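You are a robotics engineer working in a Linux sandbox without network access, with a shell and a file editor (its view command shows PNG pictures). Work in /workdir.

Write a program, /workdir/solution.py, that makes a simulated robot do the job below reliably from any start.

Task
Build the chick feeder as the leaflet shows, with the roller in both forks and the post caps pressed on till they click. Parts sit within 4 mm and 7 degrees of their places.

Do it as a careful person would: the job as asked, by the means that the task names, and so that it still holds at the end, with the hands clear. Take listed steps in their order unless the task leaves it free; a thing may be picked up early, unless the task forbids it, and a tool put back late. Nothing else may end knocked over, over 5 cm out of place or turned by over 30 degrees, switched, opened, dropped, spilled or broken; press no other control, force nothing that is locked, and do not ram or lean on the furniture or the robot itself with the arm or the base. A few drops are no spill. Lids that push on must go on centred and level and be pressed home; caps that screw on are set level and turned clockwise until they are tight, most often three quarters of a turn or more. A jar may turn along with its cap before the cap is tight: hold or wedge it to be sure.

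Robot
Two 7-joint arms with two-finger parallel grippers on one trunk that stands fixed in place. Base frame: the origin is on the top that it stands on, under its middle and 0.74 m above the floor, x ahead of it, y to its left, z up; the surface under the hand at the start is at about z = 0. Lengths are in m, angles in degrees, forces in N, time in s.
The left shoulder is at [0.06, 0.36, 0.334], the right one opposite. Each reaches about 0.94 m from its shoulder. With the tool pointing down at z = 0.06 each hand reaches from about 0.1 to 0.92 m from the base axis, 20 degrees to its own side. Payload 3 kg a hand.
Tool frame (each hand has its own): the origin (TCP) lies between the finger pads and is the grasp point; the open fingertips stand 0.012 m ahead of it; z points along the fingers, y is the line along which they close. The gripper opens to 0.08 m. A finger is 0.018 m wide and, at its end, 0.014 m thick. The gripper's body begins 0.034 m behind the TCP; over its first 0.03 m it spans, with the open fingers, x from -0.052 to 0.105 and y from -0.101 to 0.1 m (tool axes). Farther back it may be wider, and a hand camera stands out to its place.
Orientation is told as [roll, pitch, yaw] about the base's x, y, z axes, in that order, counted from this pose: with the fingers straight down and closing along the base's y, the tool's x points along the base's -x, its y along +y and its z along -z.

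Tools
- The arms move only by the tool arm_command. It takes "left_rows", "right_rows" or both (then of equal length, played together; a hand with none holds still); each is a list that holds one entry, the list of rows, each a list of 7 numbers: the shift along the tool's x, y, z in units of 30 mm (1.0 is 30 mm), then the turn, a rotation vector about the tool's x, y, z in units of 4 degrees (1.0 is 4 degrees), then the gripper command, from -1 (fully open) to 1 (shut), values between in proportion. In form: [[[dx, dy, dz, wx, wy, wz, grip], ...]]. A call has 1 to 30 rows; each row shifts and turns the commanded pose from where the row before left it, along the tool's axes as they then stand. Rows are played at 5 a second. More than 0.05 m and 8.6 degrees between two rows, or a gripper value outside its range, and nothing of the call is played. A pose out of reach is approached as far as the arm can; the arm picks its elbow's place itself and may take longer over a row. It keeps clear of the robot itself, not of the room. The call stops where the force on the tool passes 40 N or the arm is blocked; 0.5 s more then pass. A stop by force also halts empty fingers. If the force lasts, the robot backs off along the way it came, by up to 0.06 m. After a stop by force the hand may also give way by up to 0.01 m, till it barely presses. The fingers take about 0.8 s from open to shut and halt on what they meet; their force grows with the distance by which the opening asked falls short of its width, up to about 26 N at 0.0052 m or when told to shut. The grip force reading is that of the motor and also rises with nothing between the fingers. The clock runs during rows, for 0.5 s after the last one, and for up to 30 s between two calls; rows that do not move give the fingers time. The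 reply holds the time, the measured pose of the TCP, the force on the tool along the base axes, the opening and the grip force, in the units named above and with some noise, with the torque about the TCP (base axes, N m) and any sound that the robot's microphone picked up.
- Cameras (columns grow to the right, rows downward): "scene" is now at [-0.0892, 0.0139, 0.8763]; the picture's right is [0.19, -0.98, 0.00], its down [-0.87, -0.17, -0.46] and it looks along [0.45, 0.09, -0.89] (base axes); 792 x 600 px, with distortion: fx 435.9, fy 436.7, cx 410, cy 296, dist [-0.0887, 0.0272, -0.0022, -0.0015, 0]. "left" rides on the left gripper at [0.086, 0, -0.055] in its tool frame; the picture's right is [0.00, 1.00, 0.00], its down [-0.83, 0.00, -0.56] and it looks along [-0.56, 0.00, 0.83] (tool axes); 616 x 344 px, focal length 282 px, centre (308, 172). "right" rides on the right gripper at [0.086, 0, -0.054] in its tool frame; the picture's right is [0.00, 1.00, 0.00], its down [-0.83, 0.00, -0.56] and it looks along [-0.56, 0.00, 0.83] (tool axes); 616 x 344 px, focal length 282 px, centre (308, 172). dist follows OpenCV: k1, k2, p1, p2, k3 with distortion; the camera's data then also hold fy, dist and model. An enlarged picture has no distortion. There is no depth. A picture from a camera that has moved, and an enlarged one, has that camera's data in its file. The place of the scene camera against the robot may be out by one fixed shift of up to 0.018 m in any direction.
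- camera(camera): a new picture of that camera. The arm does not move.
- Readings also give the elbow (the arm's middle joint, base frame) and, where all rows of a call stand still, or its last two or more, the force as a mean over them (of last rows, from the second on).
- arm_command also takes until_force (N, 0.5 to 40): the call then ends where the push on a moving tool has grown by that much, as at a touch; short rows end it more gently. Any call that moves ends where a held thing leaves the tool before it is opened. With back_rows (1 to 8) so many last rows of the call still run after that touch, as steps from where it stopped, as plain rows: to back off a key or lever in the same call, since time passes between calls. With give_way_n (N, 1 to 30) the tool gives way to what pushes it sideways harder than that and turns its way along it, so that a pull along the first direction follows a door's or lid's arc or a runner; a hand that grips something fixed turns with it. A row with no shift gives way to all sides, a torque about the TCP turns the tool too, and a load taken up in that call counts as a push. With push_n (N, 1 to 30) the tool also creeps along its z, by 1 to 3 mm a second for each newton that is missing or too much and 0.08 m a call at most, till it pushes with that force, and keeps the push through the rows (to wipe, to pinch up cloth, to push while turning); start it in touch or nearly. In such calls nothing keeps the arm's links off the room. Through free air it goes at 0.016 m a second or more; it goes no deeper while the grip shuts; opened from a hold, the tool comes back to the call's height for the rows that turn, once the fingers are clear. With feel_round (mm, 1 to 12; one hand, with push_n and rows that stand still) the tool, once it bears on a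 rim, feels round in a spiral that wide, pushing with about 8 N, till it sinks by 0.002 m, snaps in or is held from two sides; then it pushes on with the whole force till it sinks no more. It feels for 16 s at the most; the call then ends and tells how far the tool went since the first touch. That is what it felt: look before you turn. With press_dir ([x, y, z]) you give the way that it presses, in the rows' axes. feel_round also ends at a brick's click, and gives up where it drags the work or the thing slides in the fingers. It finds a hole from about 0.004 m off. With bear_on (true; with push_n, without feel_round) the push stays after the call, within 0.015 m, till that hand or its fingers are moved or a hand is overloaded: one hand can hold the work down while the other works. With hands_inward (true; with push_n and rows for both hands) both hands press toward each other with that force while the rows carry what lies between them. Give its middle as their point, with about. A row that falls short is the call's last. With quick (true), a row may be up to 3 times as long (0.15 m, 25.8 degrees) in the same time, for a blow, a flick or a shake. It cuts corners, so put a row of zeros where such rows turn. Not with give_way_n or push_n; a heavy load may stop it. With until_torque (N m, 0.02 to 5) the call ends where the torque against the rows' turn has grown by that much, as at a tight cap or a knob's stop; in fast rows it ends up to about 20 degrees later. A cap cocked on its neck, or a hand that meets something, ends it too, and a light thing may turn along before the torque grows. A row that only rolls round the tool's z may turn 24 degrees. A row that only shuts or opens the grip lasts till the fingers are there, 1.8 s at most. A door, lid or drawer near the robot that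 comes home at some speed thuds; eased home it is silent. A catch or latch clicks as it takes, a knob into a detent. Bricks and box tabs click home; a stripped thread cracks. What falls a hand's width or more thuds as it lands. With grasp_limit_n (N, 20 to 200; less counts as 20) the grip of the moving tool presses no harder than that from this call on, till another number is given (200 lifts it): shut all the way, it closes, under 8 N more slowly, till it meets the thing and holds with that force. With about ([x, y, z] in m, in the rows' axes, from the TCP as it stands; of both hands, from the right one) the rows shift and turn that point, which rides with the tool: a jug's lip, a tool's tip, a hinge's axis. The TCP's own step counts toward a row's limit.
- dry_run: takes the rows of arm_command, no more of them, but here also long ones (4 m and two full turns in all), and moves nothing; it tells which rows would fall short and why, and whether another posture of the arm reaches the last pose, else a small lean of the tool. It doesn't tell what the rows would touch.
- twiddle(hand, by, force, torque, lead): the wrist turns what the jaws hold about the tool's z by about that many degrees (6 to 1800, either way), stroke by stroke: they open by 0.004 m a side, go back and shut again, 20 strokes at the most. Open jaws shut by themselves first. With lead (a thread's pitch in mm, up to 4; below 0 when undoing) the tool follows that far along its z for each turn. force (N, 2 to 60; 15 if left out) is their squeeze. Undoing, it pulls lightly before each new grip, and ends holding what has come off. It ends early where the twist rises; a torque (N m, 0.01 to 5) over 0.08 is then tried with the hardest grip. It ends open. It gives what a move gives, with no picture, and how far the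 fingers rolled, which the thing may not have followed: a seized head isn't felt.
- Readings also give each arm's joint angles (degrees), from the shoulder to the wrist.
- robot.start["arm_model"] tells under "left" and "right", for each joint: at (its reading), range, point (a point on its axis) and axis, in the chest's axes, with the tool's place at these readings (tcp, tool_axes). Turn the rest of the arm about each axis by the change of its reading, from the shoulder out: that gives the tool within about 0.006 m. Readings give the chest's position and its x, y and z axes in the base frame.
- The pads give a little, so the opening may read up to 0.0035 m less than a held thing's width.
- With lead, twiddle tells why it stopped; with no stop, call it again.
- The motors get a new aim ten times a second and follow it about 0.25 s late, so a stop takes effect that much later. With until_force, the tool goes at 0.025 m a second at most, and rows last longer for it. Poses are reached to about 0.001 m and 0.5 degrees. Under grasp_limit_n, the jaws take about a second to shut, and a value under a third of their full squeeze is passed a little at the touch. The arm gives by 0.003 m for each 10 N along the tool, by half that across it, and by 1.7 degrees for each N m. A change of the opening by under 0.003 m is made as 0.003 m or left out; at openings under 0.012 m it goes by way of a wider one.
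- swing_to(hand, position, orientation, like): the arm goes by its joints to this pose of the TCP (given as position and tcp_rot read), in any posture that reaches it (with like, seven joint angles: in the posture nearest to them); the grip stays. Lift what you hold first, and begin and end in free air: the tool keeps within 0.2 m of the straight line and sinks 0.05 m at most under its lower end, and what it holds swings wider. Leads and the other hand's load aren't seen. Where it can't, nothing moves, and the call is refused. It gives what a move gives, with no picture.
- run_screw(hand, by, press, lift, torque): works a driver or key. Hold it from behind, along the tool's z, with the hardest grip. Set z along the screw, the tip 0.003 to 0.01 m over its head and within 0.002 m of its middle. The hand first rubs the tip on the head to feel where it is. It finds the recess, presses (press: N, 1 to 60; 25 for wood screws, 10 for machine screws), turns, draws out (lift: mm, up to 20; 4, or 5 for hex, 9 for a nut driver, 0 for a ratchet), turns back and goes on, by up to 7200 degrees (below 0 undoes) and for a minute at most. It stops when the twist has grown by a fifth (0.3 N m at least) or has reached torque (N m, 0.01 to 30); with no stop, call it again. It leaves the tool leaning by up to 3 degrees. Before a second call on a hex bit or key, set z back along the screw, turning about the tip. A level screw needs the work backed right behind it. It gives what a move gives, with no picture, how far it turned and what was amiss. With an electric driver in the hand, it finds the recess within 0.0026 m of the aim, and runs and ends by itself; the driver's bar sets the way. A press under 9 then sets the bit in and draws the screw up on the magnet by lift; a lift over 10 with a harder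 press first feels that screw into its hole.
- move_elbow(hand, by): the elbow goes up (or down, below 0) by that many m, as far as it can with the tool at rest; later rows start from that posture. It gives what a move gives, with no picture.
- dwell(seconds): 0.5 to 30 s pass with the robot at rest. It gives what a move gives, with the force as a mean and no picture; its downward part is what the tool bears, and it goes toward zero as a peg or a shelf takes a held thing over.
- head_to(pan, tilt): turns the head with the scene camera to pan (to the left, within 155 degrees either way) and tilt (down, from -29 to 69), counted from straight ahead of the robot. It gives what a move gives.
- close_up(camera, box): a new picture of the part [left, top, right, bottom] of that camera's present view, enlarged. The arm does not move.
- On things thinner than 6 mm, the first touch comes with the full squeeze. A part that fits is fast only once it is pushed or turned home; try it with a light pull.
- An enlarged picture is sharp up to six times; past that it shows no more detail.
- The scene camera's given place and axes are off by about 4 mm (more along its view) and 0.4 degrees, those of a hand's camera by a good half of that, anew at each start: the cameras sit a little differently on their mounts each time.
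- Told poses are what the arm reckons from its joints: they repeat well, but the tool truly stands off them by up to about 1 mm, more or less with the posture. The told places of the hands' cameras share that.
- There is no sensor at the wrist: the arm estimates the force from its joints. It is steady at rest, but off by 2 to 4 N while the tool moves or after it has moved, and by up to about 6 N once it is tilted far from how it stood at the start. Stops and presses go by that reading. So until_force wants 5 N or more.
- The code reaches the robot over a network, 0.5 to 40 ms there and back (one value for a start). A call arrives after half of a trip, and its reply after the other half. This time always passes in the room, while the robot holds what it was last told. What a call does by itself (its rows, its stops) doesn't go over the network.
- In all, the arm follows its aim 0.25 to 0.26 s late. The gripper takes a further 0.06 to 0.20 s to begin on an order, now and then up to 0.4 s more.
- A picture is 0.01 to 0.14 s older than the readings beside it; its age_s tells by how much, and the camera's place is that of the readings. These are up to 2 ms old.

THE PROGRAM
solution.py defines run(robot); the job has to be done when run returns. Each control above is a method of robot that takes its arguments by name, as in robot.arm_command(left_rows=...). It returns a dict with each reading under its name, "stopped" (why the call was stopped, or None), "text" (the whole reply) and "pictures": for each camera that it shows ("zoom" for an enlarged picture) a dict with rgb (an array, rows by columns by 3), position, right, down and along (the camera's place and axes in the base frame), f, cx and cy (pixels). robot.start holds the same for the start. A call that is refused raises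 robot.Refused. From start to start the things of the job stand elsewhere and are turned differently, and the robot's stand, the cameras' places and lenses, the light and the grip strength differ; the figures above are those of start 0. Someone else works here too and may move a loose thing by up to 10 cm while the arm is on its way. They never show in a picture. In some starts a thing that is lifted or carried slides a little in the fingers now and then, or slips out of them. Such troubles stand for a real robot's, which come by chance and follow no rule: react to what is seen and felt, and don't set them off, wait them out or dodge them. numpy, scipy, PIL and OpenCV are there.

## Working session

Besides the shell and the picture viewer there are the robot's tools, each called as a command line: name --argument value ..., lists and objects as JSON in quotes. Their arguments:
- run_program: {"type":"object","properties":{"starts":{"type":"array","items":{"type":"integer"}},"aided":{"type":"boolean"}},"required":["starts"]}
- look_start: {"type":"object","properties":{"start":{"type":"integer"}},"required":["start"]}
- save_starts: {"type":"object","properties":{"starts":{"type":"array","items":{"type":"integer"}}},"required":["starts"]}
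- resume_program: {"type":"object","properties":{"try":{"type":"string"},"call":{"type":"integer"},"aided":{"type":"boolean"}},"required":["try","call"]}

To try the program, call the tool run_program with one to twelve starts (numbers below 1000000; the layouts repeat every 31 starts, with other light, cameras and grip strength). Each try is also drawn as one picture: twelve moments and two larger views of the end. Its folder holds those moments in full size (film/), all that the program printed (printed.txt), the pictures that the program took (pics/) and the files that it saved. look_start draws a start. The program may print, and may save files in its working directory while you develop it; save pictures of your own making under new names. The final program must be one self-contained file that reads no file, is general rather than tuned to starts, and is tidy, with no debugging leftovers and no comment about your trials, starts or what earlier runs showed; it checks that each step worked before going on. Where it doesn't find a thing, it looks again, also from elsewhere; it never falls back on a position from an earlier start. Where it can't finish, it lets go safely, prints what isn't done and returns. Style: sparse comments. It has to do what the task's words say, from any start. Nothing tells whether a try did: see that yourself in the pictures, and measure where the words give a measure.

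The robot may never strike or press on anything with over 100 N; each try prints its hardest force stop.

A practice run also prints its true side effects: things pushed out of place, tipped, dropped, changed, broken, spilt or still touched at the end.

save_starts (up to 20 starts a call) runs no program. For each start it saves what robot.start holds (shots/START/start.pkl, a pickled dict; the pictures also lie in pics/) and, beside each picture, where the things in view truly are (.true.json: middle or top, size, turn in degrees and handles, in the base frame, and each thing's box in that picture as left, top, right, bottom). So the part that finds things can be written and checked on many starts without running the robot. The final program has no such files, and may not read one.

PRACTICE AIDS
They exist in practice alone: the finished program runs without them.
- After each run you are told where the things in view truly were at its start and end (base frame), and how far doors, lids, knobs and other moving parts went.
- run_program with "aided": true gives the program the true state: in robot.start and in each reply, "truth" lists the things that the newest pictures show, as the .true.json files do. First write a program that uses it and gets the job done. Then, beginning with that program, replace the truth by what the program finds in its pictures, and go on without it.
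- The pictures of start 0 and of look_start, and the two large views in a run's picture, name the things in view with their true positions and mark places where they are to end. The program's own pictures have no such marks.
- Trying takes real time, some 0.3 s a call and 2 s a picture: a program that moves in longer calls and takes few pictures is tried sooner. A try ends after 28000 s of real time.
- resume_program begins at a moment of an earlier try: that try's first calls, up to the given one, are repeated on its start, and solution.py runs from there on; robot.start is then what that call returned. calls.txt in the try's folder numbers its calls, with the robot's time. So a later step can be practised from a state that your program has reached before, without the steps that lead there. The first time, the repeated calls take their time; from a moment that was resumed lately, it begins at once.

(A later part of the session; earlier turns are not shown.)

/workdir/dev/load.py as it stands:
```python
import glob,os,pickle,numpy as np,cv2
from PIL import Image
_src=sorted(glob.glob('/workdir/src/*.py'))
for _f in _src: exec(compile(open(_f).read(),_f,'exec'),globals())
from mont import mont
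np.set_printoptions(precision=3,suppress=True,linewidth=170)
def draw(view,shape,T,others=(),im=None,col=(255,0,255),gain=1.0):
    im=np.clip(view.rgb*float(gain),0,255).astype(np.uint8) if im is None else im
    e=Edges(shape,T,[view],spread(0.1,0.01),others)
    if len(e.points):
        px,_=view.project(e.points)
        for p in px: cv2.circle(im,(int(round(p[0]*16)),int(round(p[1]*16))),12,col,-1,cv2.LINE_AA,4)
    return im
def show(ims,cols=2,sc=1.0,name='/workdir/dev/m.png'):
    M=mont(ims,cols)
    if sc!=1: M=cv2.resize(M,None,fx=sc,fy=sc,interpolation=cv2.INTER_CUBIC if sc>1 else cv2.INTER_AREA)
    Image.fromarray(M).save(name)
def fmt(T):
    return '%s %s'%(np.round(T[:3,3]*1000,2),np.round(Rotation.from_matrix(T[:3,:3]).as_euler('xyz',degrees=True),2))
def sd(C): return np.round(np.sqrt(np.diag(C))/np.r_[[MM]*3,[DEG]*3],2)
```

```bash
cd /workdir && grep -n -E "passed|40 N|backed|blocked" runs/080_start294/log.txt | cut -c1-330; n=$(grep -n "divider slipped" runs/080_start294/log.txt | head -1 | cut -d: -f1); sed -n "$((n-8)),$((n+95))p" runs/080_start294/log.txt | cut -c1-200
```

```text
285:  #586 t=849 arm_c l {} [460.5 93.7 23.3] F [-0.3, 1.3, 0.4] w 0.0439 stopped in row 4 (left hand): the force on the tool passed its limit at 40 N (the readings are from  ['stops so far: 1, the hardest at 40 N']
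286:  #587 t=852 swing l {} [449.5 360.4 599.9] F [0.2, 0.9, -0.3] w 0.0439  ['stops so far: 1, the hardest at 40 N']
288:  #595 t=857 swing l {} [355.4 93.7 243.8] F [0.1, 0.3, 1.2] w 0.0439  ['stops so far: 1, the hardest at 40 N']
290:  #597 t=861 swing l {} [415.0 59.4 255.7] F [-0.7, 0.4, 0.4] w 0.0439  ['stops so far: 1, the hardest at 40 N']
291:  #598 t=864 swing l {} [476.5 30.1 259.2] F [-0.5, 0.2, 0.1] w 0.0439  ['stops so far: 1, the hardest at 40 N', 'posture off 9: [29.9, 2.2, 8.6, 127.3, -0.7, 50.6, -191.2] vs [  21.    2.   17.  127.   -1.   51. -191.]']
293:  #600 t=869 swing l {} [453.0 176.1 226.8] F [1.8, 0.7, 0.4] w 0.0439  ['stops so far: 1, the hardest at 40 N']
299:  #602 t=881 arm_c l {} [453.0 176.0 226.8] F [1.7, 0.8, 0.5] w 0.0439  ['stops so far: 1, the hardest at 40 N']
300:  #603 t=884 swing l {} [461.5 98.1 111.5] F [-0.2, 0.0, -0.1] w 0.0439  ['stops so far: 1, the hardest at 40 N']
302:  #605 t=886 arm_c l {} [462.0 97.3 60.8] F [-0.2, 0.7, 0.3] w 0.0439  ['stops so far: 1, the hardest at 40 N']
304:  #607 t=887 arm_c l {} [462.0 99.0 60.8] F [0.5, 0.4, 0.7] w 0.0439  ['stops so far: 1, the hardest at 40 N']
305:  #608 t=887 arm_c l {} [462.1 97.9 60.9] F [0.2, 0.5, 0.5] w 0.0439  ['stops so far: 1, the hardest at 40 N']
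306:  #609 t=888 arm_c l {} [461.1 97.7 60.9] F [0.5, -0.7, 0.9] w 0.0439  ['stops so far: 1, the hardest at 40 N']
307:  #610 t=890 arm_c l {'until_force': 7} [460.4 97.7 26.0] F [0.3, -0.1, 1.2] w 0.0439  ['stops so far: 1, the hardest at 40 N']
309:  #612 t=891 arm_c l {} [461.1 97.7 25.8] F [0.8, -0.5, 0.7] w 0.0439  ['stops so far: 1, the hardest at 40 N']
310:  #613 t=892 arm_c l {} [462.3 97.7 25.6] F [0.6, 0.4, 0.9] w 0.0439  ['stops so far: 1, the hardest at 40 N']
311:  #614 t=893 arm_c l {} [462.5 97.7 25.5] F [-0.4, 0.4, 0.9] w 0.0439  ['stops so far: 1, the hardest at 40 N']
312:  #615 t=894 arm_c l {'until_force': 5} [462.6 97.5 23.8] F [-0.5, 0.3, 0.9] w 0.0439 stopped in row 4 (left hand): the force on the tool changed by as much as was asked; the commanded p ['stops so far: 1, the hardest at 40 N']
313:  #616 t=896 arm_c l {} [462.6 97.3 23.8] F [-0.4, -0.6, 0.6] w 0.0252  ['stops so far: 1, the hardest at 40 N']
314:  #617 t=897 arm_c l {} [462.4 98.0 53.7] F [0.0, 0.5, 0.1] w 0.0252  ['stops so far: 1, the hardest at 40 N']
315:  #618 t=898 arm_c l {} [462.5 98.0 108.9] F [-1.3, 0.6, -1.0] w 0.0252  ['stops so far: 1, the hardest at 40 N']
318:  #619 t=903 swing l {} [496.9 -81.1 298.1] F [0.4, 1.2, -1.8] w 0.0252  ['stops so far: 1, the hardest at 40 N', 'posture off 9: [27.7, 5.1, 18.6, 129.1, 25.2, 15.9, -69.3] vs [ 37.   5.  10. 129.  28.  16. -71.]']
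319:  #620 t=905 arm_c r {} [450.6 -359.5 599.3] F [-0.9, -0.1, 0.6] w 0.0443  ['stops so far: 1, the hardest at 40 N']
320:  #621 t=908 swing r {} [478.6 -233.4 469.6] F [-0.3, -1.5, 0.4] w 0.0443  ['stops so far: 1, the hardest at 40 N']
321:  #622 t=910 swing r {} [483.2 -192.0 355.9] F [-1.6, -0.5, -0.5] w 0.0443  ['stops so far: 1, the hardest at 40 N']
323:  #624 t=911 arm_c r {} [488.3 -140.5 332.8] F [-1.4, -1.1, -0.7] w 0.0443  ['stops so far: 1, the hardest at 40 N']
325:  #626 t=912 arm_c r {} [488.0 -143.3 334.5] F [-2.2, -2.0, 0.3] w 0.0443  ['stops so far: 1, the hardest at 40 N']
326:  #627 t=913 arm_c r {} [488.4 -144.3 333.5] F [-1.8, -1.8, 0.7] w 0.0443  ['stops so far: 1, the hardest at 40 N']
327:  #628 t=915 arm_c r {'until_force': 7} [491.8 -113.6 316.1] F [-1.9, -0.3, 0.3] w 0.0443  ['stops so far: 1, the hardest at 40 N']
329:  #630 t=916 arm_c r {} [491.9 -113.7 317.1] F [-2.2, -1.0, 0.9] w 0.0443  ['stops so far: 1, the hardest at 40 N']
330:  #631 t=918 arm_c r {} [492.0 -113.7 317.1] F [-1.4, -1.3, 1.1] w 0.0256  ['stops so far: 1, the hardest at 40 N']
332:  #632 t=919 arm_c l {} [496.8 -81.2 297.9] F [0.5, 1.1, -1.0] w 0.0272  ['stops so far: 1, the hardest at 40 N']
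333:  #633 t=920 arm_c l {} [496.8 -81.2 297.9] F [0.5, 1.3, -1.1] w 0.0392  ['stops so far: 1, the hardest at 40 N']
334:  #634 t=922 arm_c l {} [480.4 -52.8 348.5] F [-0.3, -0.4, -2.4] w 0.0392  ['stops so far: 1, the hardest at 40 N']
335:  #635 t=924 swing l {} [449.5 359.8 600.5] F [0.6, 0.1, -0.4] w 0.0392  ['stops so far: 1, the hardest at 40 N']
337:  #636 t=927 swing r {} [384.7 32.9 278.0] F [-1.0, 0.6, -0.1] w 0.0256  ['stops so far: 1, the hardest at 40 N']
338:  #637 t=928 swing r {} [384.6 33.0 217.6] F [-1.0, 0.0, 0.1] w 0.0256  ['stops so far: 1, the hardest at 40 N']
340:  #640 t=931 arm_c r {'until_force': 8} [385.0 34.9 175.4] F [-0.5, 0.9, 0.4] w 0.0256  ['stops so far: 1, the hardest at 40 N']
341:  #641 t=932 arm_c r {} [385.1 35.0 175.3] F [-0.7, 1.1, 0.3] w 0.0256  ['stops so far: 1, the hardest at 40 N']
342:  #642 t=933 arm_c r {} [385.1 35.0 175.1] F [-0.7, 0.5, 0.2] w 0.0256  ['stops so far: 1, the hardest at 40 N']
344:  #645 t=934 arm_c r {} [384.9 34.0 175.0] F [-0.9, -0.1, 0.1] w 0.0256  ['stops so far: 1, the hardest at 40 N']
345:  #646 t=937 arm_c r {'until_force': 6} [385.2 34.4 165.5] F [-1.2, -0.2, 0.3] w 0.0256  ['stops so far: 1, the hardest at 40 N']
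348:  #647 t=941 arm_c r {'until_force': 10} [385.5 34.5 147.2] F [-1.0, -1.5, 5.0] w 0.0256  ['stops so far: 1, the hardest at 40 N']
352:  #650 t=942 arm_c r {} [385.4 34.4 148.0] F [-0.1, -0.9, 1.2] w 0.0256  ['stops so far: 1, the hardest at 40 N']
353:  #651 t=944 arm_c r {} [385.5 34.5 147.9] F [-0.3, -1.1, 1.2] w 0.0275  ['stops so far: 1, the hardest at 40 N']
354:  #652 t=945 arm_c r {} [385.5 34.5 147.9] F [-0.3, -1.1, 1.5] w 0.0394  ['stops so far: 1, the hardest at 40 N']
355:  #653 t=946 arm_c r {} [385.4 34.2 208.3] F [-0.8, 0.3, 0.2] w 0.0394  ['stops so far: 1, the hardest at 40 N']
358:  #655 t=948 arm_c r {} [385.5 34.7 208.4] F [-0.5, 0.3, -0.3] w 0.0445  ['stops so far: 1, the hardest at 40 N']
359:  #656 t=949 swing r {} [385.3 35.1 269.4] F [0.3, 0.9, -0.4] w 0.0445  ['stops so far: 1, the hardest at 40 N']
360:  #657 t=951 swing r {} [170.8 157.6 102.4] F [-0.1, 0.1, -0.4] w 0.0445  ['stops so far: 1, the hardest at 40 N']
362:  #660 t=953 arm_c r {} [172.8 158.8 51.3] F [-0.2, -0.1, 0.1] w 0.0445  ['stops so far: 1, the hardest at 40 N']
364:  #663 t=954 arm_c r {} [171.4 158.7 51.3] F [-0.5, 0.0, 0.5] w 0.0445  ['stops so far: 1, the hardest at 40 N']
365:  #664 t=954 arm_c r {} [171.5 158.6 51.3] F [-0.6, 0.1, 0.3] w 0.0445  ['stops so far: 1, the hardest at 40 N']
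366:  #665 t=955 arm_c r {} [173.0 158.8 51.5] F [-0.7, -0.3, 0.5] w 0.0445  ['stops so far: 1, the hardest at 40 N']
367:  #666 t=958 arm_c r {'until_force': 7} [173.5 158.8 16.0] F [-0.6, 0.9, -0.2] w 0.0445  ['stops so far: 1, the hardest at 40 N']
369:  #669 t=958 arm_c r {} [172.5 158.9 17.0] F [-1.8, 1.1, -0.1] w 0.0445  ['stops so far: 1, the hardest at 40 N']
370:  #670 t=960 arm_c r {} [172.6 159.0 16.9] F [-1.8, 1.3, 0.6] w 0.0248  ['stops so far: 1, the hardest at 40 N']
371:  #671 t=961 arm_c r {} [171.8 158.8 47.8] F [-0.4, -1.0, -0.5] w 0.0248  ['stops so far: 1, the hardest at 40 N']
372:  #672 t=962 arm_c r {} [172.4 158.7 102.2] F [-0.3, 0.7, 0.4] w 0.0248  ['stops so far: 1, the hardest at 40 N']
374:  #673 t=965 swing r {} [385.0 -110.3 275.7] F [0.2, -0.2, -0.6] w 0.0248  ['stops so far: 1, the hardest at 40 N']
375:  #676 t=969 swing l {} [525.8 184.0 544.9] F [0.5, 0.8, -0.4] w 0.0392  ['stops so far: 1, the hardest at 40 N']
376:  #677 t=971 swing l {} [518.8 -9.4 457.2] F [0.8, 0.8, 0.0] w 0.0392  ['stops so far: 1, the hardest at 40 N']
377:  #679 t=974 swing l {} [525.9 183.5 544.2] F [1.6, 0.2, 0.2] w 0.0392  ['stops so far: 1, the hardest at 40 N']
378:  #680 t=976 swing l {} [449.7 360.6 600.5] F [-0.4, -1.0, 0.4] w 0.0392  ['stops so far: 1, the hardest at 40 N']
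382:  #683 t=982 arm_c r {'until_force': 8} [384.3 -109.7 178.8] F [-1.6, -0.8, -0.8] w 0.0248  ['stops so far: 1, the hardest at 40 N']
383:  #684 t=983 arm_c r {} [385.5 -108.7 179.0] F [-1.5, -1.4, -0.7] w 0.0248  ['stops so far: 1, the hardest at 40 N']
384:  #685 t=983 arm_c r {} [385.5 -108.8 179.0] F [-1.3, -1.6, -0.9] w 0.0248  ['stops so far: 1, the hardest at 40 N']
385:  #686 t=984 arm_c r {} [383.6 -108.9 179.1] F [-0.8, -1.0, -0.8] w 0.0248  ['stops so far: 1, the hardest at 40 N']
387:  #689 t=985 arm_c r {} [384.9 -108.8 178.8] F [-1.3, -1.3, -0.6] w 0.0248  ['stops so far: 1, the hardest at 40 N']
388:  #690 t=987 arm_c r {'until_force': 6} [384.8 -108.9 169.0] F [-0.9, -0.3, -0.6] w 0.0248  ['stops so far: 1, the hardest at 40 N']
391:  #691 t=994 arm_c r {'until_force': 10} [385.4 -109.0 140.0] F [-1.8, -0.5, -0.2] w 0.0248 stopped in row 28 (right hand): the force on the tool changed by as much as was asked; the commanded ['stops so far: 1, the hardest at 40 N']
395:  #694 t=996 arm_c r {} [385.3 -109.0 140.0] F [-1.6, -0.2, -0.5] w 0.0268  ['stops so far: 1, the hardest at 40 N']
396:  #695 t=997 arm_c r {} [385.3 -109.0 139.9] F [-1.5, 0.1, -0.7] w 0.0389  ['stops so far: 1, the hardest at 40 N']
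397:  #696 t=998 arm_c r {} [384.8 -108.0 200.4] F [-0.5, -0.3, 1.4] w 0.0389  ['stops so far: 1, the hardest at 40 N']
400:  #698 t=1000 arm_c r {} [384.9 -108.1 200.1] F [-0.4, -0.3, 1.3] w 0.0518  ['stops so far: 1, the hardest at 40 N']
401:  #699 t=1002 swing r {} [477.4 -590.6 159.6] F [-0.9, 0.2, -0.3] w 0.0518  ['stops so far: 1, the hardest at 40 N']
402:  #700 t=1004 swing r {} [478.5 -590.3 100.5] F [-0.1, 0.6, 0.1] w 0.0518  ['stops so far: 1, the hardest at 40 N']
404:  #702 t=1005 arm_c r {} [479.4 -590.2 50.3] F [-0.7, 1.2, -0.2] w 0.0518  ['stops so far: 1, the hardest at 40 N']
406:  #704 t=1007 arm_c r {'until_force': 7} [479.0 -589.9 15.1] F [-1.1, 0.8, 0.8] w 0.0518  ['stops so far: 1, the hardest at 40 N']
408:  #706 t=1009 arm_c r {} [479.1 -589.8 15.2] F [-1.5, 1.0, 0.9] w 0.0329  ['stops so far: 1, the hardest at 40 N']
409:  #707 t=1010 arm_c r {} [479.0 -589.9 22.5] F [0.4, 0.3, 0.7] w 0.0329  ['stops so far: 1, the hardest at 40 N']
410:  #708 t=1011 arm_c r {} [478.4 -589.5 99.3] F [-0.8, 0.4, -0.1] w 0.0329  ['stops so far: 1, the hardest at 40 N']
412:  #709 t=1013 swing r {} [384.8 -253.0 220.3] F [0.0, -0.6, 0.1] w 0.0329  ['stops so far: 1, the hardest at 40 N']
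414:  #712 t=1016 arm_c r {'until_force': 8} [385.1 -252.9 178.8] F [0.1, 0.1, -0.1] w 0.0329  ['stops so far: 1, the hardest at 40 N']
415:  #713 t=1016 arm_c r {} [385.1 -252.8 178.7] F [-0.3, 0.1, 0.3] w 0.0329  ['stops so far: 1, the hardest at 40 N']
416:  #714 t=1017 arm_c r {} [385.1 -252.9 178.6] F [-0.5, 0.1, 0.8] w 0.0329  ['stops so far: 1, the hardest at 40 N']
418:  #717 t=1018 arm_c r {} [385.2 -252.6 177.7] F [-0.7, -0.7, 0.7] w 0.0329  ['stops so far: 1, the hardest at 40 N']
419:  #718 t=1021 arm_c r {'until_force': 6} [385.1 -252.6 169.1] F [-0.5, 0.4, 0.9] w 0.0329  ['stops so far: 1, the hardest at 40 N']
422:  #719 t=1022 arm_c r {'until_force': 10} [385.3 -252.1 167.2] F [-0.2, -0.6, 8.5] w 0.0329  ['stops so far: 1, the hardest at 40 N']
424:  #720 t=1025 arm_c r {'until_force': 24} [386.2 -252.7 166.1] F [-0.8, 0.2, 3.3] w 0.0329 stopped in row 13 (right hand): the force on the tool changed by as much as was asked; the commanded ['heard: snap', 'stops so far: 1, the hardest at 40 N']
426:  #721 t=1027 arm_c r {} [385.0 -252.7 165.9] F [0.1, 0.2, -0.2] w 0.0349  ['stops so far: 1, the hardest at 40 N']
427:  #722 t=1028 arm_c r {} [385.1 -252.7 165.9] F [-0.1, 0.2, -0.2] w 0.047  ['stops so far: 1, the hardest at 40 N']
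428:  #723 t=1029 arm_c r {} [384.2 -252.6 225.3] F [0.0, -0.1, 1.3] w 0.047  ['stops so far: 1, the hardest at 40 N']
431:  #725 t=1031 arm_c r {} [384.3 -252.5 225.7] F [0.0, 0.0, 1.3] w 0.0518  ['stops so far: 1, the hardest at 40 N']
432:  #726 t=1033 swing r {} [603.6 -415.7 99.7] F [0.0, 1.1, 1.0] w 0.0518  ['stops so far: 1, the hardest at 40 N']
434:  #728 t=1034 arm_c r {} [603.8 -415.5 49.9] F [-0.2, -0.1, 0.3] w 0.0518  ['stops so far: 1, the hardest at 40 N']
436:  #730 t=1035 arm_c r {} [604.6 -415.6 49.8] F [-0.3, -0.6, 0.4] w 0.0518  ['stops so far: 1, the hardest at 40 N']
437:  #731 t=1037 arm_c r {'until_force': 7} [603.9 -415.3 15.1] F [-0.5, 0.9, 0.4] w 0.0518  ['stops so far: 1, the hardest at 40 N']
439:  #733 t=1039 arm_c r {} [603.7 -415.2 14.6] F [-0.4, 0.7, 0.5] w 0.0329  ['stops so far: 1, the hardest at 40 N']
440:  #734 t=1040 arm_c r {} [603.7 -415.3 22.4] F [0.4, 0.7, 0.0] w 0.0329  ['stops so far: 1, the hardest at 40 N']
441:  #735 t=1041 arm_c r {} [603.8 -415.3 100.0] F [-0.7, 0.5, -1.1] w 0.0329  ['stops so far: 1, the hardest at 40 N']
443:  #736 t=1042 swing r {} [603.6 -415.7 220.5] F [0.3, -0.5, 0.2] w 0.0329  ['stops so far: 1, the hardest at 40 N']
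444:  #737 t=1045 swing r {} [385.3 34.4 219.0] F [-0.1, -0.2, -0.7] w 0.0329  ['stops so far: 1, the hardest at 40 N']
446:  #740 t=1048 arm_c r {'until_force': 8} [385.2 33.0 177.6] F [-0.9, 0.0, 0.5] w 0.0329  ['stops so far: 1, the hardest at 40 N']
447:  #741 t=1048 arm_c r {} [385.2 33.0 177.5] F [-1.4, -0.4, 0.6] w 0.0329  ['stops so far: 1, the hardest at 40 N']
449:  #744 t=1049 arm_c r {} [385.2 33.1 177.5] F [-1.2, -0.1, 0.5] w 0.0329  ['stops so far: 1, the hardest at 40 N']
450:  #745 t=1050 arm_c r {} [385.2 33.1 177.4] F [-1.1, 0.2, 0.3] w 0.0329  ['stops so far: 1, the hardest at 40 N']
451:  #746 t=1052 arm_c r {'until_force': 6} [385.3 33.0 168.2] F [-0.9, -0.4, 1.3] w 0.0329  ['stops so far: 1, the hardest at 40 N']
454:  #747 t=1054 arm_c r {'until_force': 10} [385.9 33.3 166.7] F [-1.4, -0.4, 7.1] w 0.0329  ['stops so far: 1, the hardest at 40 N']
456:  #748 t=1057 arm_c r {'until_force': 24} [386.2 33.6 165.5] F [-0.5, -1.0, 3.2] w 0.0329 stopped in row 13 (right hand): the force on the tool changed by as much as was asked; the commanded ['heard: snap', 'stops so far: 1, the hardest at 40 N']
458:  #749 t=1059 arm_c r {} [385.1 32.9 164.9] F [-0.4, -0.5, 0.8] w 0.0349  ['stops so far: 1, the hardest at 40 N']
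459:  #750 t=1060 arm_c r {} [385.1 32.9 164.9] F [-0.4, -0.2, 0.8] w 0.047  ['stops so far: 1, the hardest at 40 N']
460:  #751 t=1061 arm_c r {} [385.6 32.9 225.3] F [-0.4, -0.5, 0.9] w 0.047  ['stops so far: 1, the hardest at 40 N']
462:  #753 t=1063 swing r {} [449.6 -360.6 600.7] F [-1.4, 0.4, 0.5] w 0.047  ['stops so far: 1, the hardest at 40 N']
464:  #755 t=1065 arm_c r {} [449.8 -360.5 600.5] F [-0.8, -0.6, 0.7] w 0.0439  ['stops so far: 1, the hardest at 40 N']
465:  #756 t=1067 swing r {} [384.4 -109.1 224.6] F [-0.2, -0.1, 0.1] w 0.0439  ['stops so far: 1, the hardest at 40 N']
467:  #759 t=1068 arm_c r {} [384.9 -107.1 175.0] F [-0.7, -1.2, 0.4] w 0.0439  ['stops so far: 1, the hardest at 40 N']
469:  #762 t=1071 arm_c r {'until_force': 7} [385.0 -107.3 139.5] F [-0.2, -1.0, -0.3] w 0.0439  ['stops so far: 1, the hardest at 40 N']
471:  #765 t=1072 arm_c r {} [384.9 -107.4 139.5] F [-0.3, -1.2, -0.1] w 0.0248  ['stops so far: 1, the hardest at 40 N']
473:  #768 t=1073 arm_c r {} [385.0 -109.6 140.8] F [-0.6, -0.6, 0.4] w 0.0248  ['stops so far: 1, the hardest at 40 N']
474:  #769 t=1074 arm_c r {} [384.9 -109.6 139.8] F [-0.6, 0.0, 1.1] w 0.0248  ['stops so far: 1, the hardest at 40 N']
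475:  #770 t=1075 arm_c r {'until_force': 6} [385.4 -109.2 139.6] F [-0.7, 0.3, 5.3] w 0.0248  ['stops so far: 1, the hardest at 40 N']
478:  #771 t=1076 arm_c r {} [385.4 -109.3 139.5] F [0.1, 0.1, 0.5] w 0.0248  ['stops so far: 1, the hardest at 40 N']
479:  #772 t=1077 arm_c r {} [385.4 -109.4 139.4] F [0.3, 0.1, 0.3] w 0.0268  ['stops so far: 1, the hardest at 40 N']
480:  #773 t=1079 arm_c r {} [385.4 -109.4 139.4] F [0.3, -0.1, 0.4] w 0.0389  ['stops so far: 1, the hardest at 40 N']
481:  #774 t=1080 arm_c r {} [384.8 -109.7 199.4] F [-0.2, -0.3, 0.2] w 0.0389  ['stops so far: 1, the hardest at 40 N']
482:  #775 t=1082 swing r {} [449.7 -360.3 599.9] F [0.0, -0.2, -0.6] w 0.0389  ['stops so far: 1, the hardest at 40 N']
#64 t=105 PICK divider left cost 1.4 tool [0.0 0.0 52.0][0.0 -0.0 -90.0] part [278.2 -349.0 4.0][0.0 0.0 90.0]
  sight pic 25 0.91 0.90 [0.51 -1.10 0.03][-0.06 -0.01 0.33] err[-1.3 -0.0 0.0] tilt 0
  sight pic 26 0.68 0.79 [0.34 -0.06 -0.29][-0.01 0.02 -0.10] err[-1.0 -0.1 -0.3] tilt 0
  sight pic 27 0.53 0.70 [0.05 0.02 -0.12][-0.00 -0.04 -0.04] err[-0.9 -0.1 -0.4] tilt 0
  #73 t=116 arm_c l {'until_force': 7} [279.1 -350.3 55.3] F [-0.6, -0.9, -0.2] w 0.0232  
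  sight pic 28 0.68 0.71 [0.02 0.02 -0.02][0.04 -0.01 -0.08] err[-0.9 -0.1 -0.4] tilt 0
  held [4.1] hold vs nominal [-0.08 0.06 -0.40][-0.07 -0.13 -0.26]
  #79 t=123 swing l {} [383.7 -133.5 163.0] F [-0.8, -1.0, 0.6] w 0.0 stopped (left hand): the held thing left the tool; the commanded pose is now the measured one 
  !! Dropped the divider slipped out of the fingers
  RETRIEVE divider pic 36 [279.1 -350.1 3.6][-0.0 0.0 90.2] None
  tumbled 2 0.97 [354.0 -105.1 82.9][-178.1 79.7 -178.9] err[-2.4 -0.5 5.7] tilt 90
  tumbled 3 0.88 [351.2 -106.1 87.7][-175.3 78.9 -176.7] err[-5.3 -1.9 10.2] tilt 90
  tumbled 4 0.89 [385.2 -75.9 70.7][-68.9 -85.4 158.5] err[0.0 0.1 -0.5] tilt 90
  fallen divider pic 38 views 4 0.58 [0.69 0.67 0.55 0.43] [384.6 -134.2 71.6][40.9 -88.5 -130.9] err[-0.4 -0.2 0.1] tilt 90 cpu 1.2
  REVIEWED t=142 pic 39 [('divider', '[278 -399 4]'), ('post', '[376 281 3]'), ('post', '[375 205 3]'), ('roller', '[171 158 15]'), ('cap', '[604 -415 0]'), ('cap', '[478 -590 0]'), ('divider', '[385 
  relay 3.0 cpu 14.5
#94 t=142 PICK divider right cost 3.0 tool [1.9 -0.0 10.0][-180.0 -76.2 -0.0] part [384.6 -134.2 71.6][40.9 -88.5 -130.9]
  sight pic 39 0.49 0.61 [0.38 0.30 -1.09][-0.89 1.19 -0.14] err[0.1 0.1 -1.4] tilt 90
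  sight pic 40 0.58 0.62 [0.04 0.02 -0.21][0.00 0.24 0.07] err[0.1 0.1 -1.6] tilt 90
  #102 t=168 arm_c r {'until_force': 7} [384.4 -123.2 72.3] F [-1.5, 0.1, 0.7] w 0.068  
  sight pic 41 0.73 0.61 [-0.47 -1.86 2.68][-1.35 -0.48 -0.48] err[-0.2 -1.7 0.4] tilt 90
  #107 t=172 arm_c r {'until_force': 5} [384.5 -125.4 70.5] F [-1.9, 0.7, 0.7] w 0.068  
  !! Trouble the divider was not gripped well: the jaws are 56 mm apart
  RETRIEVE divider pic 49 [384.6 -135.7 72.9][176.7 -88.9 92.8] None
  tumbled 2 0.95 [393.5 -134.9 59.2][31.1 -80.8 -117.3] err[6.5 -1.2 -8.8] tilt 90
  tumbled 3 0.90 [386.9 -76.6 67.8][-30.2 -81.1 118.2] err[0.8 -0.4 -0.3] tilt 90
  tumbled 4 0.88 [384.9 -76.4 70.8][-87.0 -81.2 176.4] err[-0.4 -0.4 -1.0] tilt 90
  fallen divider pic 51 views 4 0.64 [0.64 0.75 0.62 0.54] [385.1 -76.0 71.0][74.1 88.9 -16.5] err[-0.2 -0.0 -0.9] tilt 90 cpu 1.2
  REVIEWED t=198 pic 52 [('divider', '[278 -399 4]'), ('post', '[376 281 3]'), ('post', '[375 205 3]'), ('roller', '[171 158 15]'), ('cap', '[604 -415 0]'), ('cap', '[478 -590 0]'), ('divider', '[385 
  relay 3.9 cpu 13.6
#125 t=198 PICK divider left cost 3.9 tool [-1.9 0.0 10.0][180.0 -75.3 -180.0] part [385.1 -76.0 71.0][74.1 88.9 -16.5]
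  sight pic 52 0.60 0.66 [-0.28 0.31 -0.26][0.32 0.66 0.37] err[-0.3 0.3 -1.3] tilt 90
  sight pic 53 0.54 0.63 [0.00 0.04 0.01][-0.18 0.05 0.02] err[-0.3 0.3 -1.2] tilt 90
  #136 t=230 arm_c l {'until_force': 7} [385.0 -86.1 73.6] F [0.1, 0.0, -0.6] w 0.0677  
  sight pic 54 0.47 0.56 [0.19 0.12 -0.02][-0.18 0.42 -0.18] err[-0.2 0.4 -1.1] tilt 90
  #140 t=233 arm_c l {'until_force': 5} [385.3 -85.2 68.5] F [0.6, 0.0, -1.5] w 0.0677  
  !! Trouble the divider was not gripped well: the jaws are 56 mm apart
  RETRIEVE divider pic 62 [385.0 -75.6 70.7][-15.3 89.6 -105.7] None
  tumbled 2 0.95 [387.6 -77.3 70.0][151.2 82.5 64.9] err[3.5 -1.0 -5.4] tilt 90
  tumbled 3 0.90 [386.9 -76.3 69.3][46.8 84.2 -45.2] err[-0.2 -0.2 -0.7] tilt 90
  tumbled 4 0.88 [385.0 -76.6 71.5][92.4 83.9 2.5] err[-1.0 -0.6 -0.7] tilt 90
  fallen divider pic 64 views 4 0.58 [0.63 0.75 0.48 0.49] [385.2 -134.2 71.0][65.9 -89.1 -156.3] err[-0.6 -0.2 -0.8] tilt 90 cpu 1.3
  REVIEWED t=257 pic 65 [('divider', '[278 -399 4]'), ('post', '[376 281 3]'), ('post', '[375 205 3]'), ('roller', '[171 158 15]'), ('cap', '[604 -415 0]'), ('cap', '[478 -590 0]'), ('divider', '[385 
  relay 5.6 cpu 14.5
#158 t=257 PICK divider right cost 5.6 tool [1.9 0.0 10.0][-180.0 -75.4 -0.0] part [385.2 -134.2 71.0][65.9 -89.1 -156.3]
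  sight pic 65 0.48 0.64 [0.24 0.12 -0.56][-0.25 0.43 0.18] err[-0.4 -0.0 -1.5] tilt 90
  sight pic 66 0.50 0.63 [-0.03 0.02 -0.16][0.22 0.39 0.04] err[-0.5 -0.0 -1.6] tilt 90
  #167 t=284 arm_c r {'until_force': 7} [385.4 -123.8 71.1] F [-0.6, -0.5, -0.3] w 0.0677  
  sight pic 67 0.76 0.64 [-0.87 -1.70 2.48][-1.31 -0.18 -0.52] err[-1.1 -1.7 0.2] tilt 90
  #171 t=287 arm_c r {'until_force': 5} [385.4 -125.8 69.6] F [-1.4, -0.3, 0.7] w 0.0677  
  !! Trouble the divider was not gripped well: the jaws are 56 mm apart
  RETRIEVE divider pic 75 [384.6 -135.7 72.7][169.2 -89.0 100.1] None
  tumbled 2 0.94 [391.4 -78.2 64.8][-140.5 -79.9 -126.1] err[7.4 -1.8 -11.1] tilt 90
  tumbled 3 0.90 [387.7 -76.2 67.7][-35.5 -82.0 122.7] err[0.2 -0.0 -1.0] tilt 90
  tumbled 4 0.88 [385.8 -76.0 71.1][-78.0 -85.8 168.1] err[-0.2 0.0 -0.5] tilt 90
  fallen divider pic 77 views 4 0.59 [0.61 0.68 0.56 0.50] [385.8 -76.0 71.1][92.7 89.1 2.3] err[-0.4 -0.0 -0.9] tilt 90 cpu 1.2
  REVIEWED t=312 pic 78 [('divider', '[278 -399 4]'), ('post', '[376 281 3]'), ('post', '[375 205 3]'), ('roller', '[171 158 15]'), ('cap', '[604 -415 0]'), ('cap', '[478 -590 0]'), ('divider', '[386 
  relay 6.6 cpu 13.7
#189 t=312 PICK divider left cost 6.6 tool [-1.9 -0.0 10.0][-180.0 -75.0 180.0] part [385.8 -76.0 71.1][92.7 89.1 2.3]
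  sight pic 78 0.57 0.62 [-0.06 0.24 -0.32][0.05 -0.06 0.27] err[-0.3 0.2 -1.3] tilt 90
  sight pic 79 0.53 0.58 [0.00 0.02 0.07][-0.15 0.39 -0.07] err[-0.3 0.2 -1.1] tilt 90
  #199 t=342 arm_c l {'until_force': 7} [386.1 -86.0 71.8] F [-0.1, -1.1, -1.5] w 0.0679  
  sight pic 80 0.50 0.53 [0.20 -0.17 2.13][1.63 0.77 -0.17] err[-0.2 0.1 0.2] tilt 90
  #203 t=345 arm_c l {'until_force': 5} [386.2 -85.8 70.4] F [-0.5, 1.1, -0.1] w 0.0679  
  !! Trouble the divider was not gripped well: the jaws are 56 mm apart
  RETRIEVE divider pic 88 [385.9 -75.9 73.0][-173.3 88.4 96.4] None
  tumbled 2 0.97 [413.1 -106.1 71.4][-17.5 -80.0 15.5] err[-1.5 0.1 4.2] tilt 90
  tumbled 3 0.90 [385.5 -134.2 74.3][-127.1 82.1 -39.6] err[0.9 -0.3 -0.1] tilt 90
  tumbled 4 0.89 [386.0 -133.9 71.1][-92.1 84.7 -2.6] err[0.2 0.1 -1.0] tilt 90
  fallen divider pic 90 views 4 0.60 [0.63 0.69 0.52 0.54] [386.1 -133.9 70.8][43.8 -89.3 -133.8] err[0.2 0.1 -0.9] tilt 90 cpu 1.3
  REVIEWED t=370 pic 91 [('divider', '[278 -399 4]'), ('post', '[376 281 3]'), ('post', '[375 205 3]'), ('roller', '[171 158 15]'), ('cap', '[604 -415 0]'), ('cap', '[478 -590 0]'), ('divider', '[386 
  relay None cpu 14.6
FETCH divider [386.1 -133.9 70.8][43.8 -89.3 -133.8]
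  rescue 1.4 [535.5 134.9 2.5][-120.1 -90.0 0.0] cpu 11.9
#221 t=370 PICK divider right cost 1.4 tool [0.0 0.0 29.0][-90.0 -0.0 -89.5] part [386.1 -133.9 70.8][43.8 -89.3 -133.8]
  sight pic 91 0.68 0.61 [0.09 0.16 0.08][-0.40 -0.01 -0.00] err[0.3 0.2 -1.0] tilt 90
  sight pic 92 0.81 0.67 [-0.29 -0.04 0.47][-0.27 1.25 -0.01] err[-0.0 0.2 -0.7] tilt 90
  #228 t=407 arm_c r {'until_force': 7} [386.4 -105.2 71.0] F [-0.6, 0.2, 1.0] w 0.0758  
  sight pic 93 0.83 0.84 [-0.31 -0.11 -0.25][0.04 0.22 -0.03] err[-0.3 0.1 -0.9] tilt 90
  #231 t=409 arm_c r {'until_force': 5} [385.1 -105.1 67.1] F [-0.4, 0.3, 1.1] w 0.0758  
  held [57.2] hold vs nominal [0.37 -0.00 -4.09][0.02 0.05 0.20]
  #237 t=423 arm_c r {'until_force': 6} [549.6 160.6 12.3] F [-1.3, -0.9, 1.6] w 0.0572 stopped in row 22 (right hand): the force on the tool changed by as much as was asked; the commanded 
  let go, spring 0.0
  RETRIEVE divider pic 101 [535.4 135.3 2.5][73.8 -89.9 165.9] None
  tumbled 2 0.92 [535.9 135.4 3.9][119.2 -87.9 120.0] err[-0.3 0.3 0.4] tilt 90
  tumbled 3 0.94 [535.8 135.6 4.3][143.3 -88.1 95.8] err[-0.3 0.5 0.6] tilt 90
  tumbled 4 0.93 [536.6 134.9 4.9][176.8 -88.9 64.1] err[-0.3 0.2 1.3] tilt 90
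  fallen divider pic 103 views 4 0.71 [0.66 0.82 0.68 0.69] [536.1 134.9 3.1][21.5 -88.7 -141.2] err[-0.5 0.1 0.7] tilt 90 cpu 1.6
  REVIEWED t=450 pic 104 [('divider', '[278 -399 4]'), ('post', '[376 281 3]'), ('post', '[375 205 3]'), ('roller', '[171 158 15]'), ('cap', '[604 -415 0]'), ('cap', '[478 -590 0]'), ('divider', '[536
  fetched True [535.4 135.3 2.5][73.8 -89.9 165.9]
  relay 6.2 cpu 11.2
#258 t=450 PICK divider right cost 6.2 tool [11.2 0.0 10.0][-90.0 -65.0 -90.0] part [536.1 134.9 2.5][-119.7 -90.0 0.0]
  sight pic 104 0.65 0.65 [0.06 0.02 0.18][0.13 0.03 -0.13] err[-0.4 0.1 -0.3] tilt 90
  sight pic 105 0.68 0.68 [-0.13 0.12 -0.46][-0.03 0.14 -0.16] err[-0.4 0.1 -0.8] tilt 90
  #269 t=477 arm_c r {'until_force': 7} [541.4 143.9 13.9] F [-0.5, 0.1, -0.6] w 0.0799  
  sight pic 106 0.62 0.75 [-0.19 0.06 -0.42][-0.05 -0.01 -0.02] err[-0.6 0.2 -1.2] tilt 90
  #272 t=479 arm_c r {'until_force': 5} [541.3 143.9 12.4] F [-0.7, 0.3, 0.3] w 0.0799 stopped in row 4 (right hand): the force on the tool changed by as much as was asked; the commanded  
  held [50.8] hold vs nominal [0.21 0.03 -0.59][-0.06 -0.04 0.13]
#275 t=484 OVER divider left cost 0.1 tool [0.0 0.0 52.0][0.0 -0.0 90.0] part [535.9 135.1 1.8][-100.6 -89.8 -19.4]
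  sight pic 107 0.76 0.77 [1.40 2.55 1.98][0.55 4.31 -6.80] err[2.6 -2.9 -1.7] tilt 56
  sight pic 108 0.51 0.61 [-3.05 1.79 -0.08][1.06 1.93 -2.09] err[1.0 -1.4 -1.3] tilt 56
  sight pic 109 0.66 0.64 [-0.44 0.08 0.33][-0.18 0.18 -0.28] err[0.8 -1.3 -1.1] tilt 56
  #286 t=498 arm_c l {'until_force': 7} [406.9 122.5 376.5] F [1.4, -0.1, -2.6] w 0.0227  
  sight pic 110 0.71 0.67 [-0.54 -0.09 0.40][-0.37 0.24 -0.65] err[0.5 -1.3 -0.8] tilt 56
```

View /workdir/runs/080_start294/film.png

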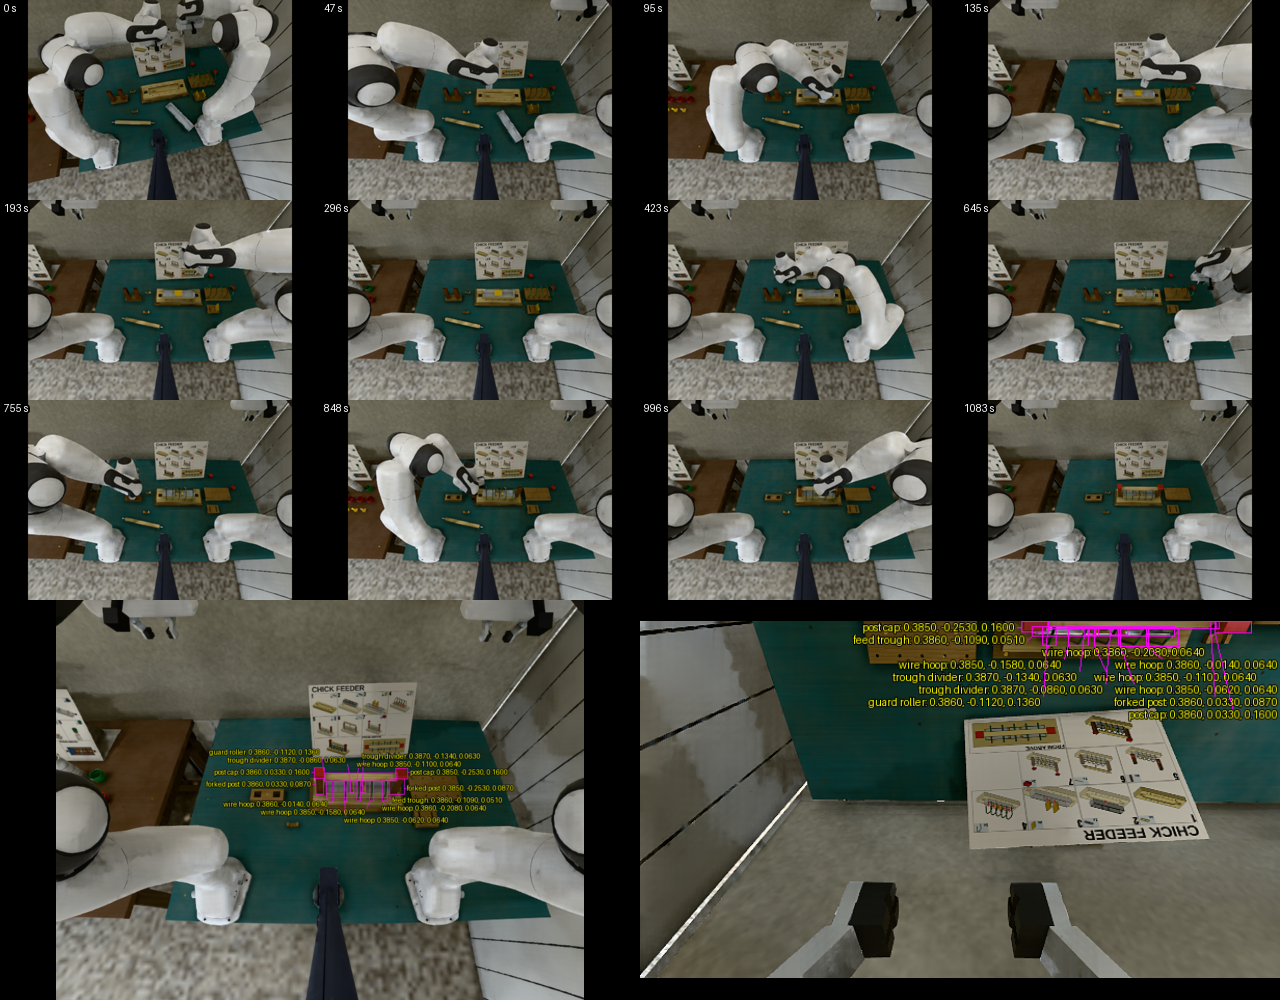

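```bash
cd /workdir && sed -n 262,318p runs/080_start294/log.txt | sed "s/\['stops so far.*//" | cut -c1-230 | grep -v "arm_c . {} .*w 0.0439 *$"; sed -n 578,588p runs/080_start294/calls.txt
```

```text
  BUILT post 0.67 [-0.21 -0.20 -0.85][0.03 0.12 -0.22] err[-0.4 -0.5 -1.3] tilt 0
#541 t=781 PICK post right cost 0.4 tool [0.0 0.0 133.0][0.0 -0.0 180.0] part [375.6 280.7 3.0][0.0 0.0 -90.8]
  sight pic 194 0.72 0.70 [-1.24 -0.12 -0.26][-0.06 0.02 0.60] err[-0.6 0.7 -0.8] tilt 0
  sight pic 195 0.68 0.65 [-0.03 -0.19 -0.56][-0.14 0.05 0.20] err[-0.5 0.7 -1.3] tilt 0
  #552 t=795 arm_c r {'until_force': 7} [374.2 280.5 135.5] F [-1.1, -0.2, 0.4] w 0.0437  
  sight pic 196 0.63 0.62 [0.01 -0.32 0.15][-0.07 0.01 0.25] err[-0.5 0.4 -1.2] tilt 0
  held [24.8] hold vs nominal [0.03 -0.28 0.27][0.12 0.07 0.11]
  #559 t=803 swing r {} [384.9 32.9 217.3] F [-0.2, 0.2, 0.7] w 0.0 stopped (right hand): the held thing left the tool; the commanded pose is now the measured one 
  !! Dropped the post slipped out of the fingers
  RETRIEVE post pic 204 [374.4 280.1 2.3][-0.1 -0.3 -89.7] None
  tumbled 2 0.81 [363.5 96.2 23.6][118.6 80.1 116.9] err[-2.3 0.5 4.6] tilt 90
  tumbled 3 0.74 [362.5 96.5 23.6][107.2 74.2 105.0] err[-3.3 0.6 4.8] tilt 90
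  tumbled 4 0.75 [363.2 95.6 27.3][110.6 74.8 108.7] err[-2.6 0.0 7.6] tilt 90
  fallen post pic 206 views 4 0.60 [0.57 0.58 0.52 0.75] [365.4 96.2 12.7][-25.8 89.8 -28.1] err[-0.2 -0.7 -0.1] tilt 90 cpu 1.9
  REVIEWED t=823 pic 207 [('roller', '[171 158 15]'), ('cap', '[604 -415 0]'), ('cap', '[478 -590 0]'), ('post', '[365 96 13]')] missing []
  relay 4.6 cpu 6.9
#574 t=823 PICK post left cost 4.6 tool [-3.0 -0.0 95.0][-90.0 -65.0 90.0] part [365.4 96.2 13.0][2.3 90.0 0.0]
  sight pic 207 0.50 0.75 [0.00 0.17 0.00][0.06 -0.04 -0.03] err[-0.2 -0.6 0.0] tilt 90
  sight pic 208 0.61 0.72 [0.12 0.39 0.02][-0.11 0.08 -0.15] err[-0.0 -0.4 -0.0] tilt 90
  #581 t=843 arm_c l {'until_force': 7} [460.6 92.8 15.7] F [0.4, -0.8, 1.0] w 0.0526  
  sight pic 209 0.56 0.76 [0.24 0.25 -0.51][-0.05 -0.01 0.01] err[0.2 -0.2 -0.5] tilt 90
  #583 t=844 arm_c l {'until_force': 5} [460.7 92.9 12.5] F [-0.9, 0.6, 1.8] w 0.0526  
  !! Trouble the post was not gripped well: the jaws are 32 mm apart
  #586 t=849 arm_c l {} [460.5 93.7 23.3] F [-0.3, 1.3, 0.4] w 0.0439 stopped in row 4 (left hand): the force on the tool passed its limit at 40 N (the readings are from  
  #587 t=852 swing l {} [449.5 360.4 599.9] F [0.2, 0.9, -0.3] w 0.0439  
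  RETRIEVE post pic 217 [365.8 97.0 12.5][-100.9 89.9 -103.4] None
  #595 t=857 swing l {} [355.4 93.7 243.8] F [0.1, 0.3, 1.2] w 0.0439  
  tumbled 2 0.82 [355.1 85.0 66.6][-107.2 -0.5 -83.2] err[-16.1 -2.9 32.2] tilt 90
  #597 t=861 swing l {} [415.0 59.4 255.7] F [-0.7, 0.4, 0.4] w 0.0439  
  #598 t=864 swing l {} [476.5 30.1 259.2] F [-0.5, 0.2, 0.1] w 0.0439  
  tumbled 3 0.77 [510.5 103.3 10.4][-21.9 88.3 164.9] err[-1.4 -1.2 -0.6] tilt 90
  #600 t=869 swing l {} [453.0 176.1 226.8] F [1.8, 0.7, 0.4] w 0.0439  
  tumbled 4 0.80 [366.3 86.6 16.1][91.8 0.6 96.5] err[-1.7 -1.2 0.8] tilt 90
  fallen post pic 219 views 4 0.72 [0.72 0.77 0.70 0.70] [366.9 88.5 13.0][-98.3 -89.7 -76.0] err[-1.0 -0.3 -0.0] tilt 90 cpu 2.6
  REVIEWED t=869 pic 220 [('roller', '[171 158 15]'), ('cap', '[604 -415 0]'), ('cap', '[478 -590 0]'), ('post', '[367 88 13]')] missing []
  relay 6.7 cpu 6.7
#601 t=869 PICK post left cost 6.7 tool [13.1 -0.0 95.0][0.0 -75.0 180.0] part [366.9 88.5 13.0][-174.3 -90.0 0.0]
  #603 t=884 swing l {} [461.5 98.1 111.5] F [-0.2, 0.0, -0.1] w 0.0439  
  sight pic 220 0.71 0.77 [0.08 0.26 0.06][-0.07 0.09 -0.13] err[-0.9 -0.3 -0.1] tilt 90
  sight pic 221 0.81 0.79 [-0.00 -0.06 0.00][0.09 0.03 0.05] err[-0.9 -0.2 -0.1] tilt 90
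  #610 t=890 arm_c l {'until_force': 7} [460.4 97.7 26.0] F [0.3, -0.1, 1.2] w 0.0439  
  sight pic 222 0.84 0.84 [0.24 0.19 -0.21][0.08 0.10 -0.01] err[-0.6 -0.1 -0.4] tilt 90
  #615 t=894 arm_c l {'until_force': 5} [462.6 97.5 23.8] F [-0.5, 0.3, 0.9] w 0.0439 stopped in row 4 (left hand): the force on the tool changed by as much as was asked; the commanded p 
  #616 t=896 arm_c l {} [462.6 97.3 23.8] F [-0.4, -0.6, 0.6] w 0.0252  
  #617 t=897 arm_c l {} [462.4 98.0 53.7] F [0.0, 0.5, 0.1] w 0.0252  
  #618 t=898 arm_c l {} [462.5 98.0 108.9] F [-1.3, 0.6, -1.0] w 0.0252  
  held [25.2] hold vs nominal [0.98 -0.05 -1.13][-0.19 -0.29 -0.11]
#618 t=898 OVER post right cost 1.3 tool [0.0 0.0 134.9][0.0 -15.0 0.0] part [367.2 88.9 12.9][-150.3 -89.8 -24.1]
  #619 t=903 swing l {} [496.9 -81.1 298.1] F [0.4, 1.2, -1.8] w 0.0252  
578 839.2 s camera
579 840.4 s arm_command
580 840.4 s camera
581 843.0 s arm_command
582 843.1 s camera
583 844.5 s arm_command
584 845.9 s arm_command
585 848.1 s arm_command
586 849.3 s arm_command
587 852.1 s swing_to
588 852.1 s camera
```

```bash
cd /workdir/dev && ls ../runs/080_start294/film; python3 lg.py 080_start294 2 1.0 207 208 209 217 2>&1 | tail -2; ls -t /workdir/dev/*.png /tmp/*.png 2>/dev/null | head -2; grep -n "def show" -A8 truth.py
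```

```text
00_0s.png
01_47s.png
02_95s.png
03_135s.png
04_193s.png
05_296s.png
06_423s.png
07_645s.png
08_755s.png
09_848s.png
10_996s.png
11_1083s.png
/workdir/dev/m.png
/workdir/dev/m1.png
```

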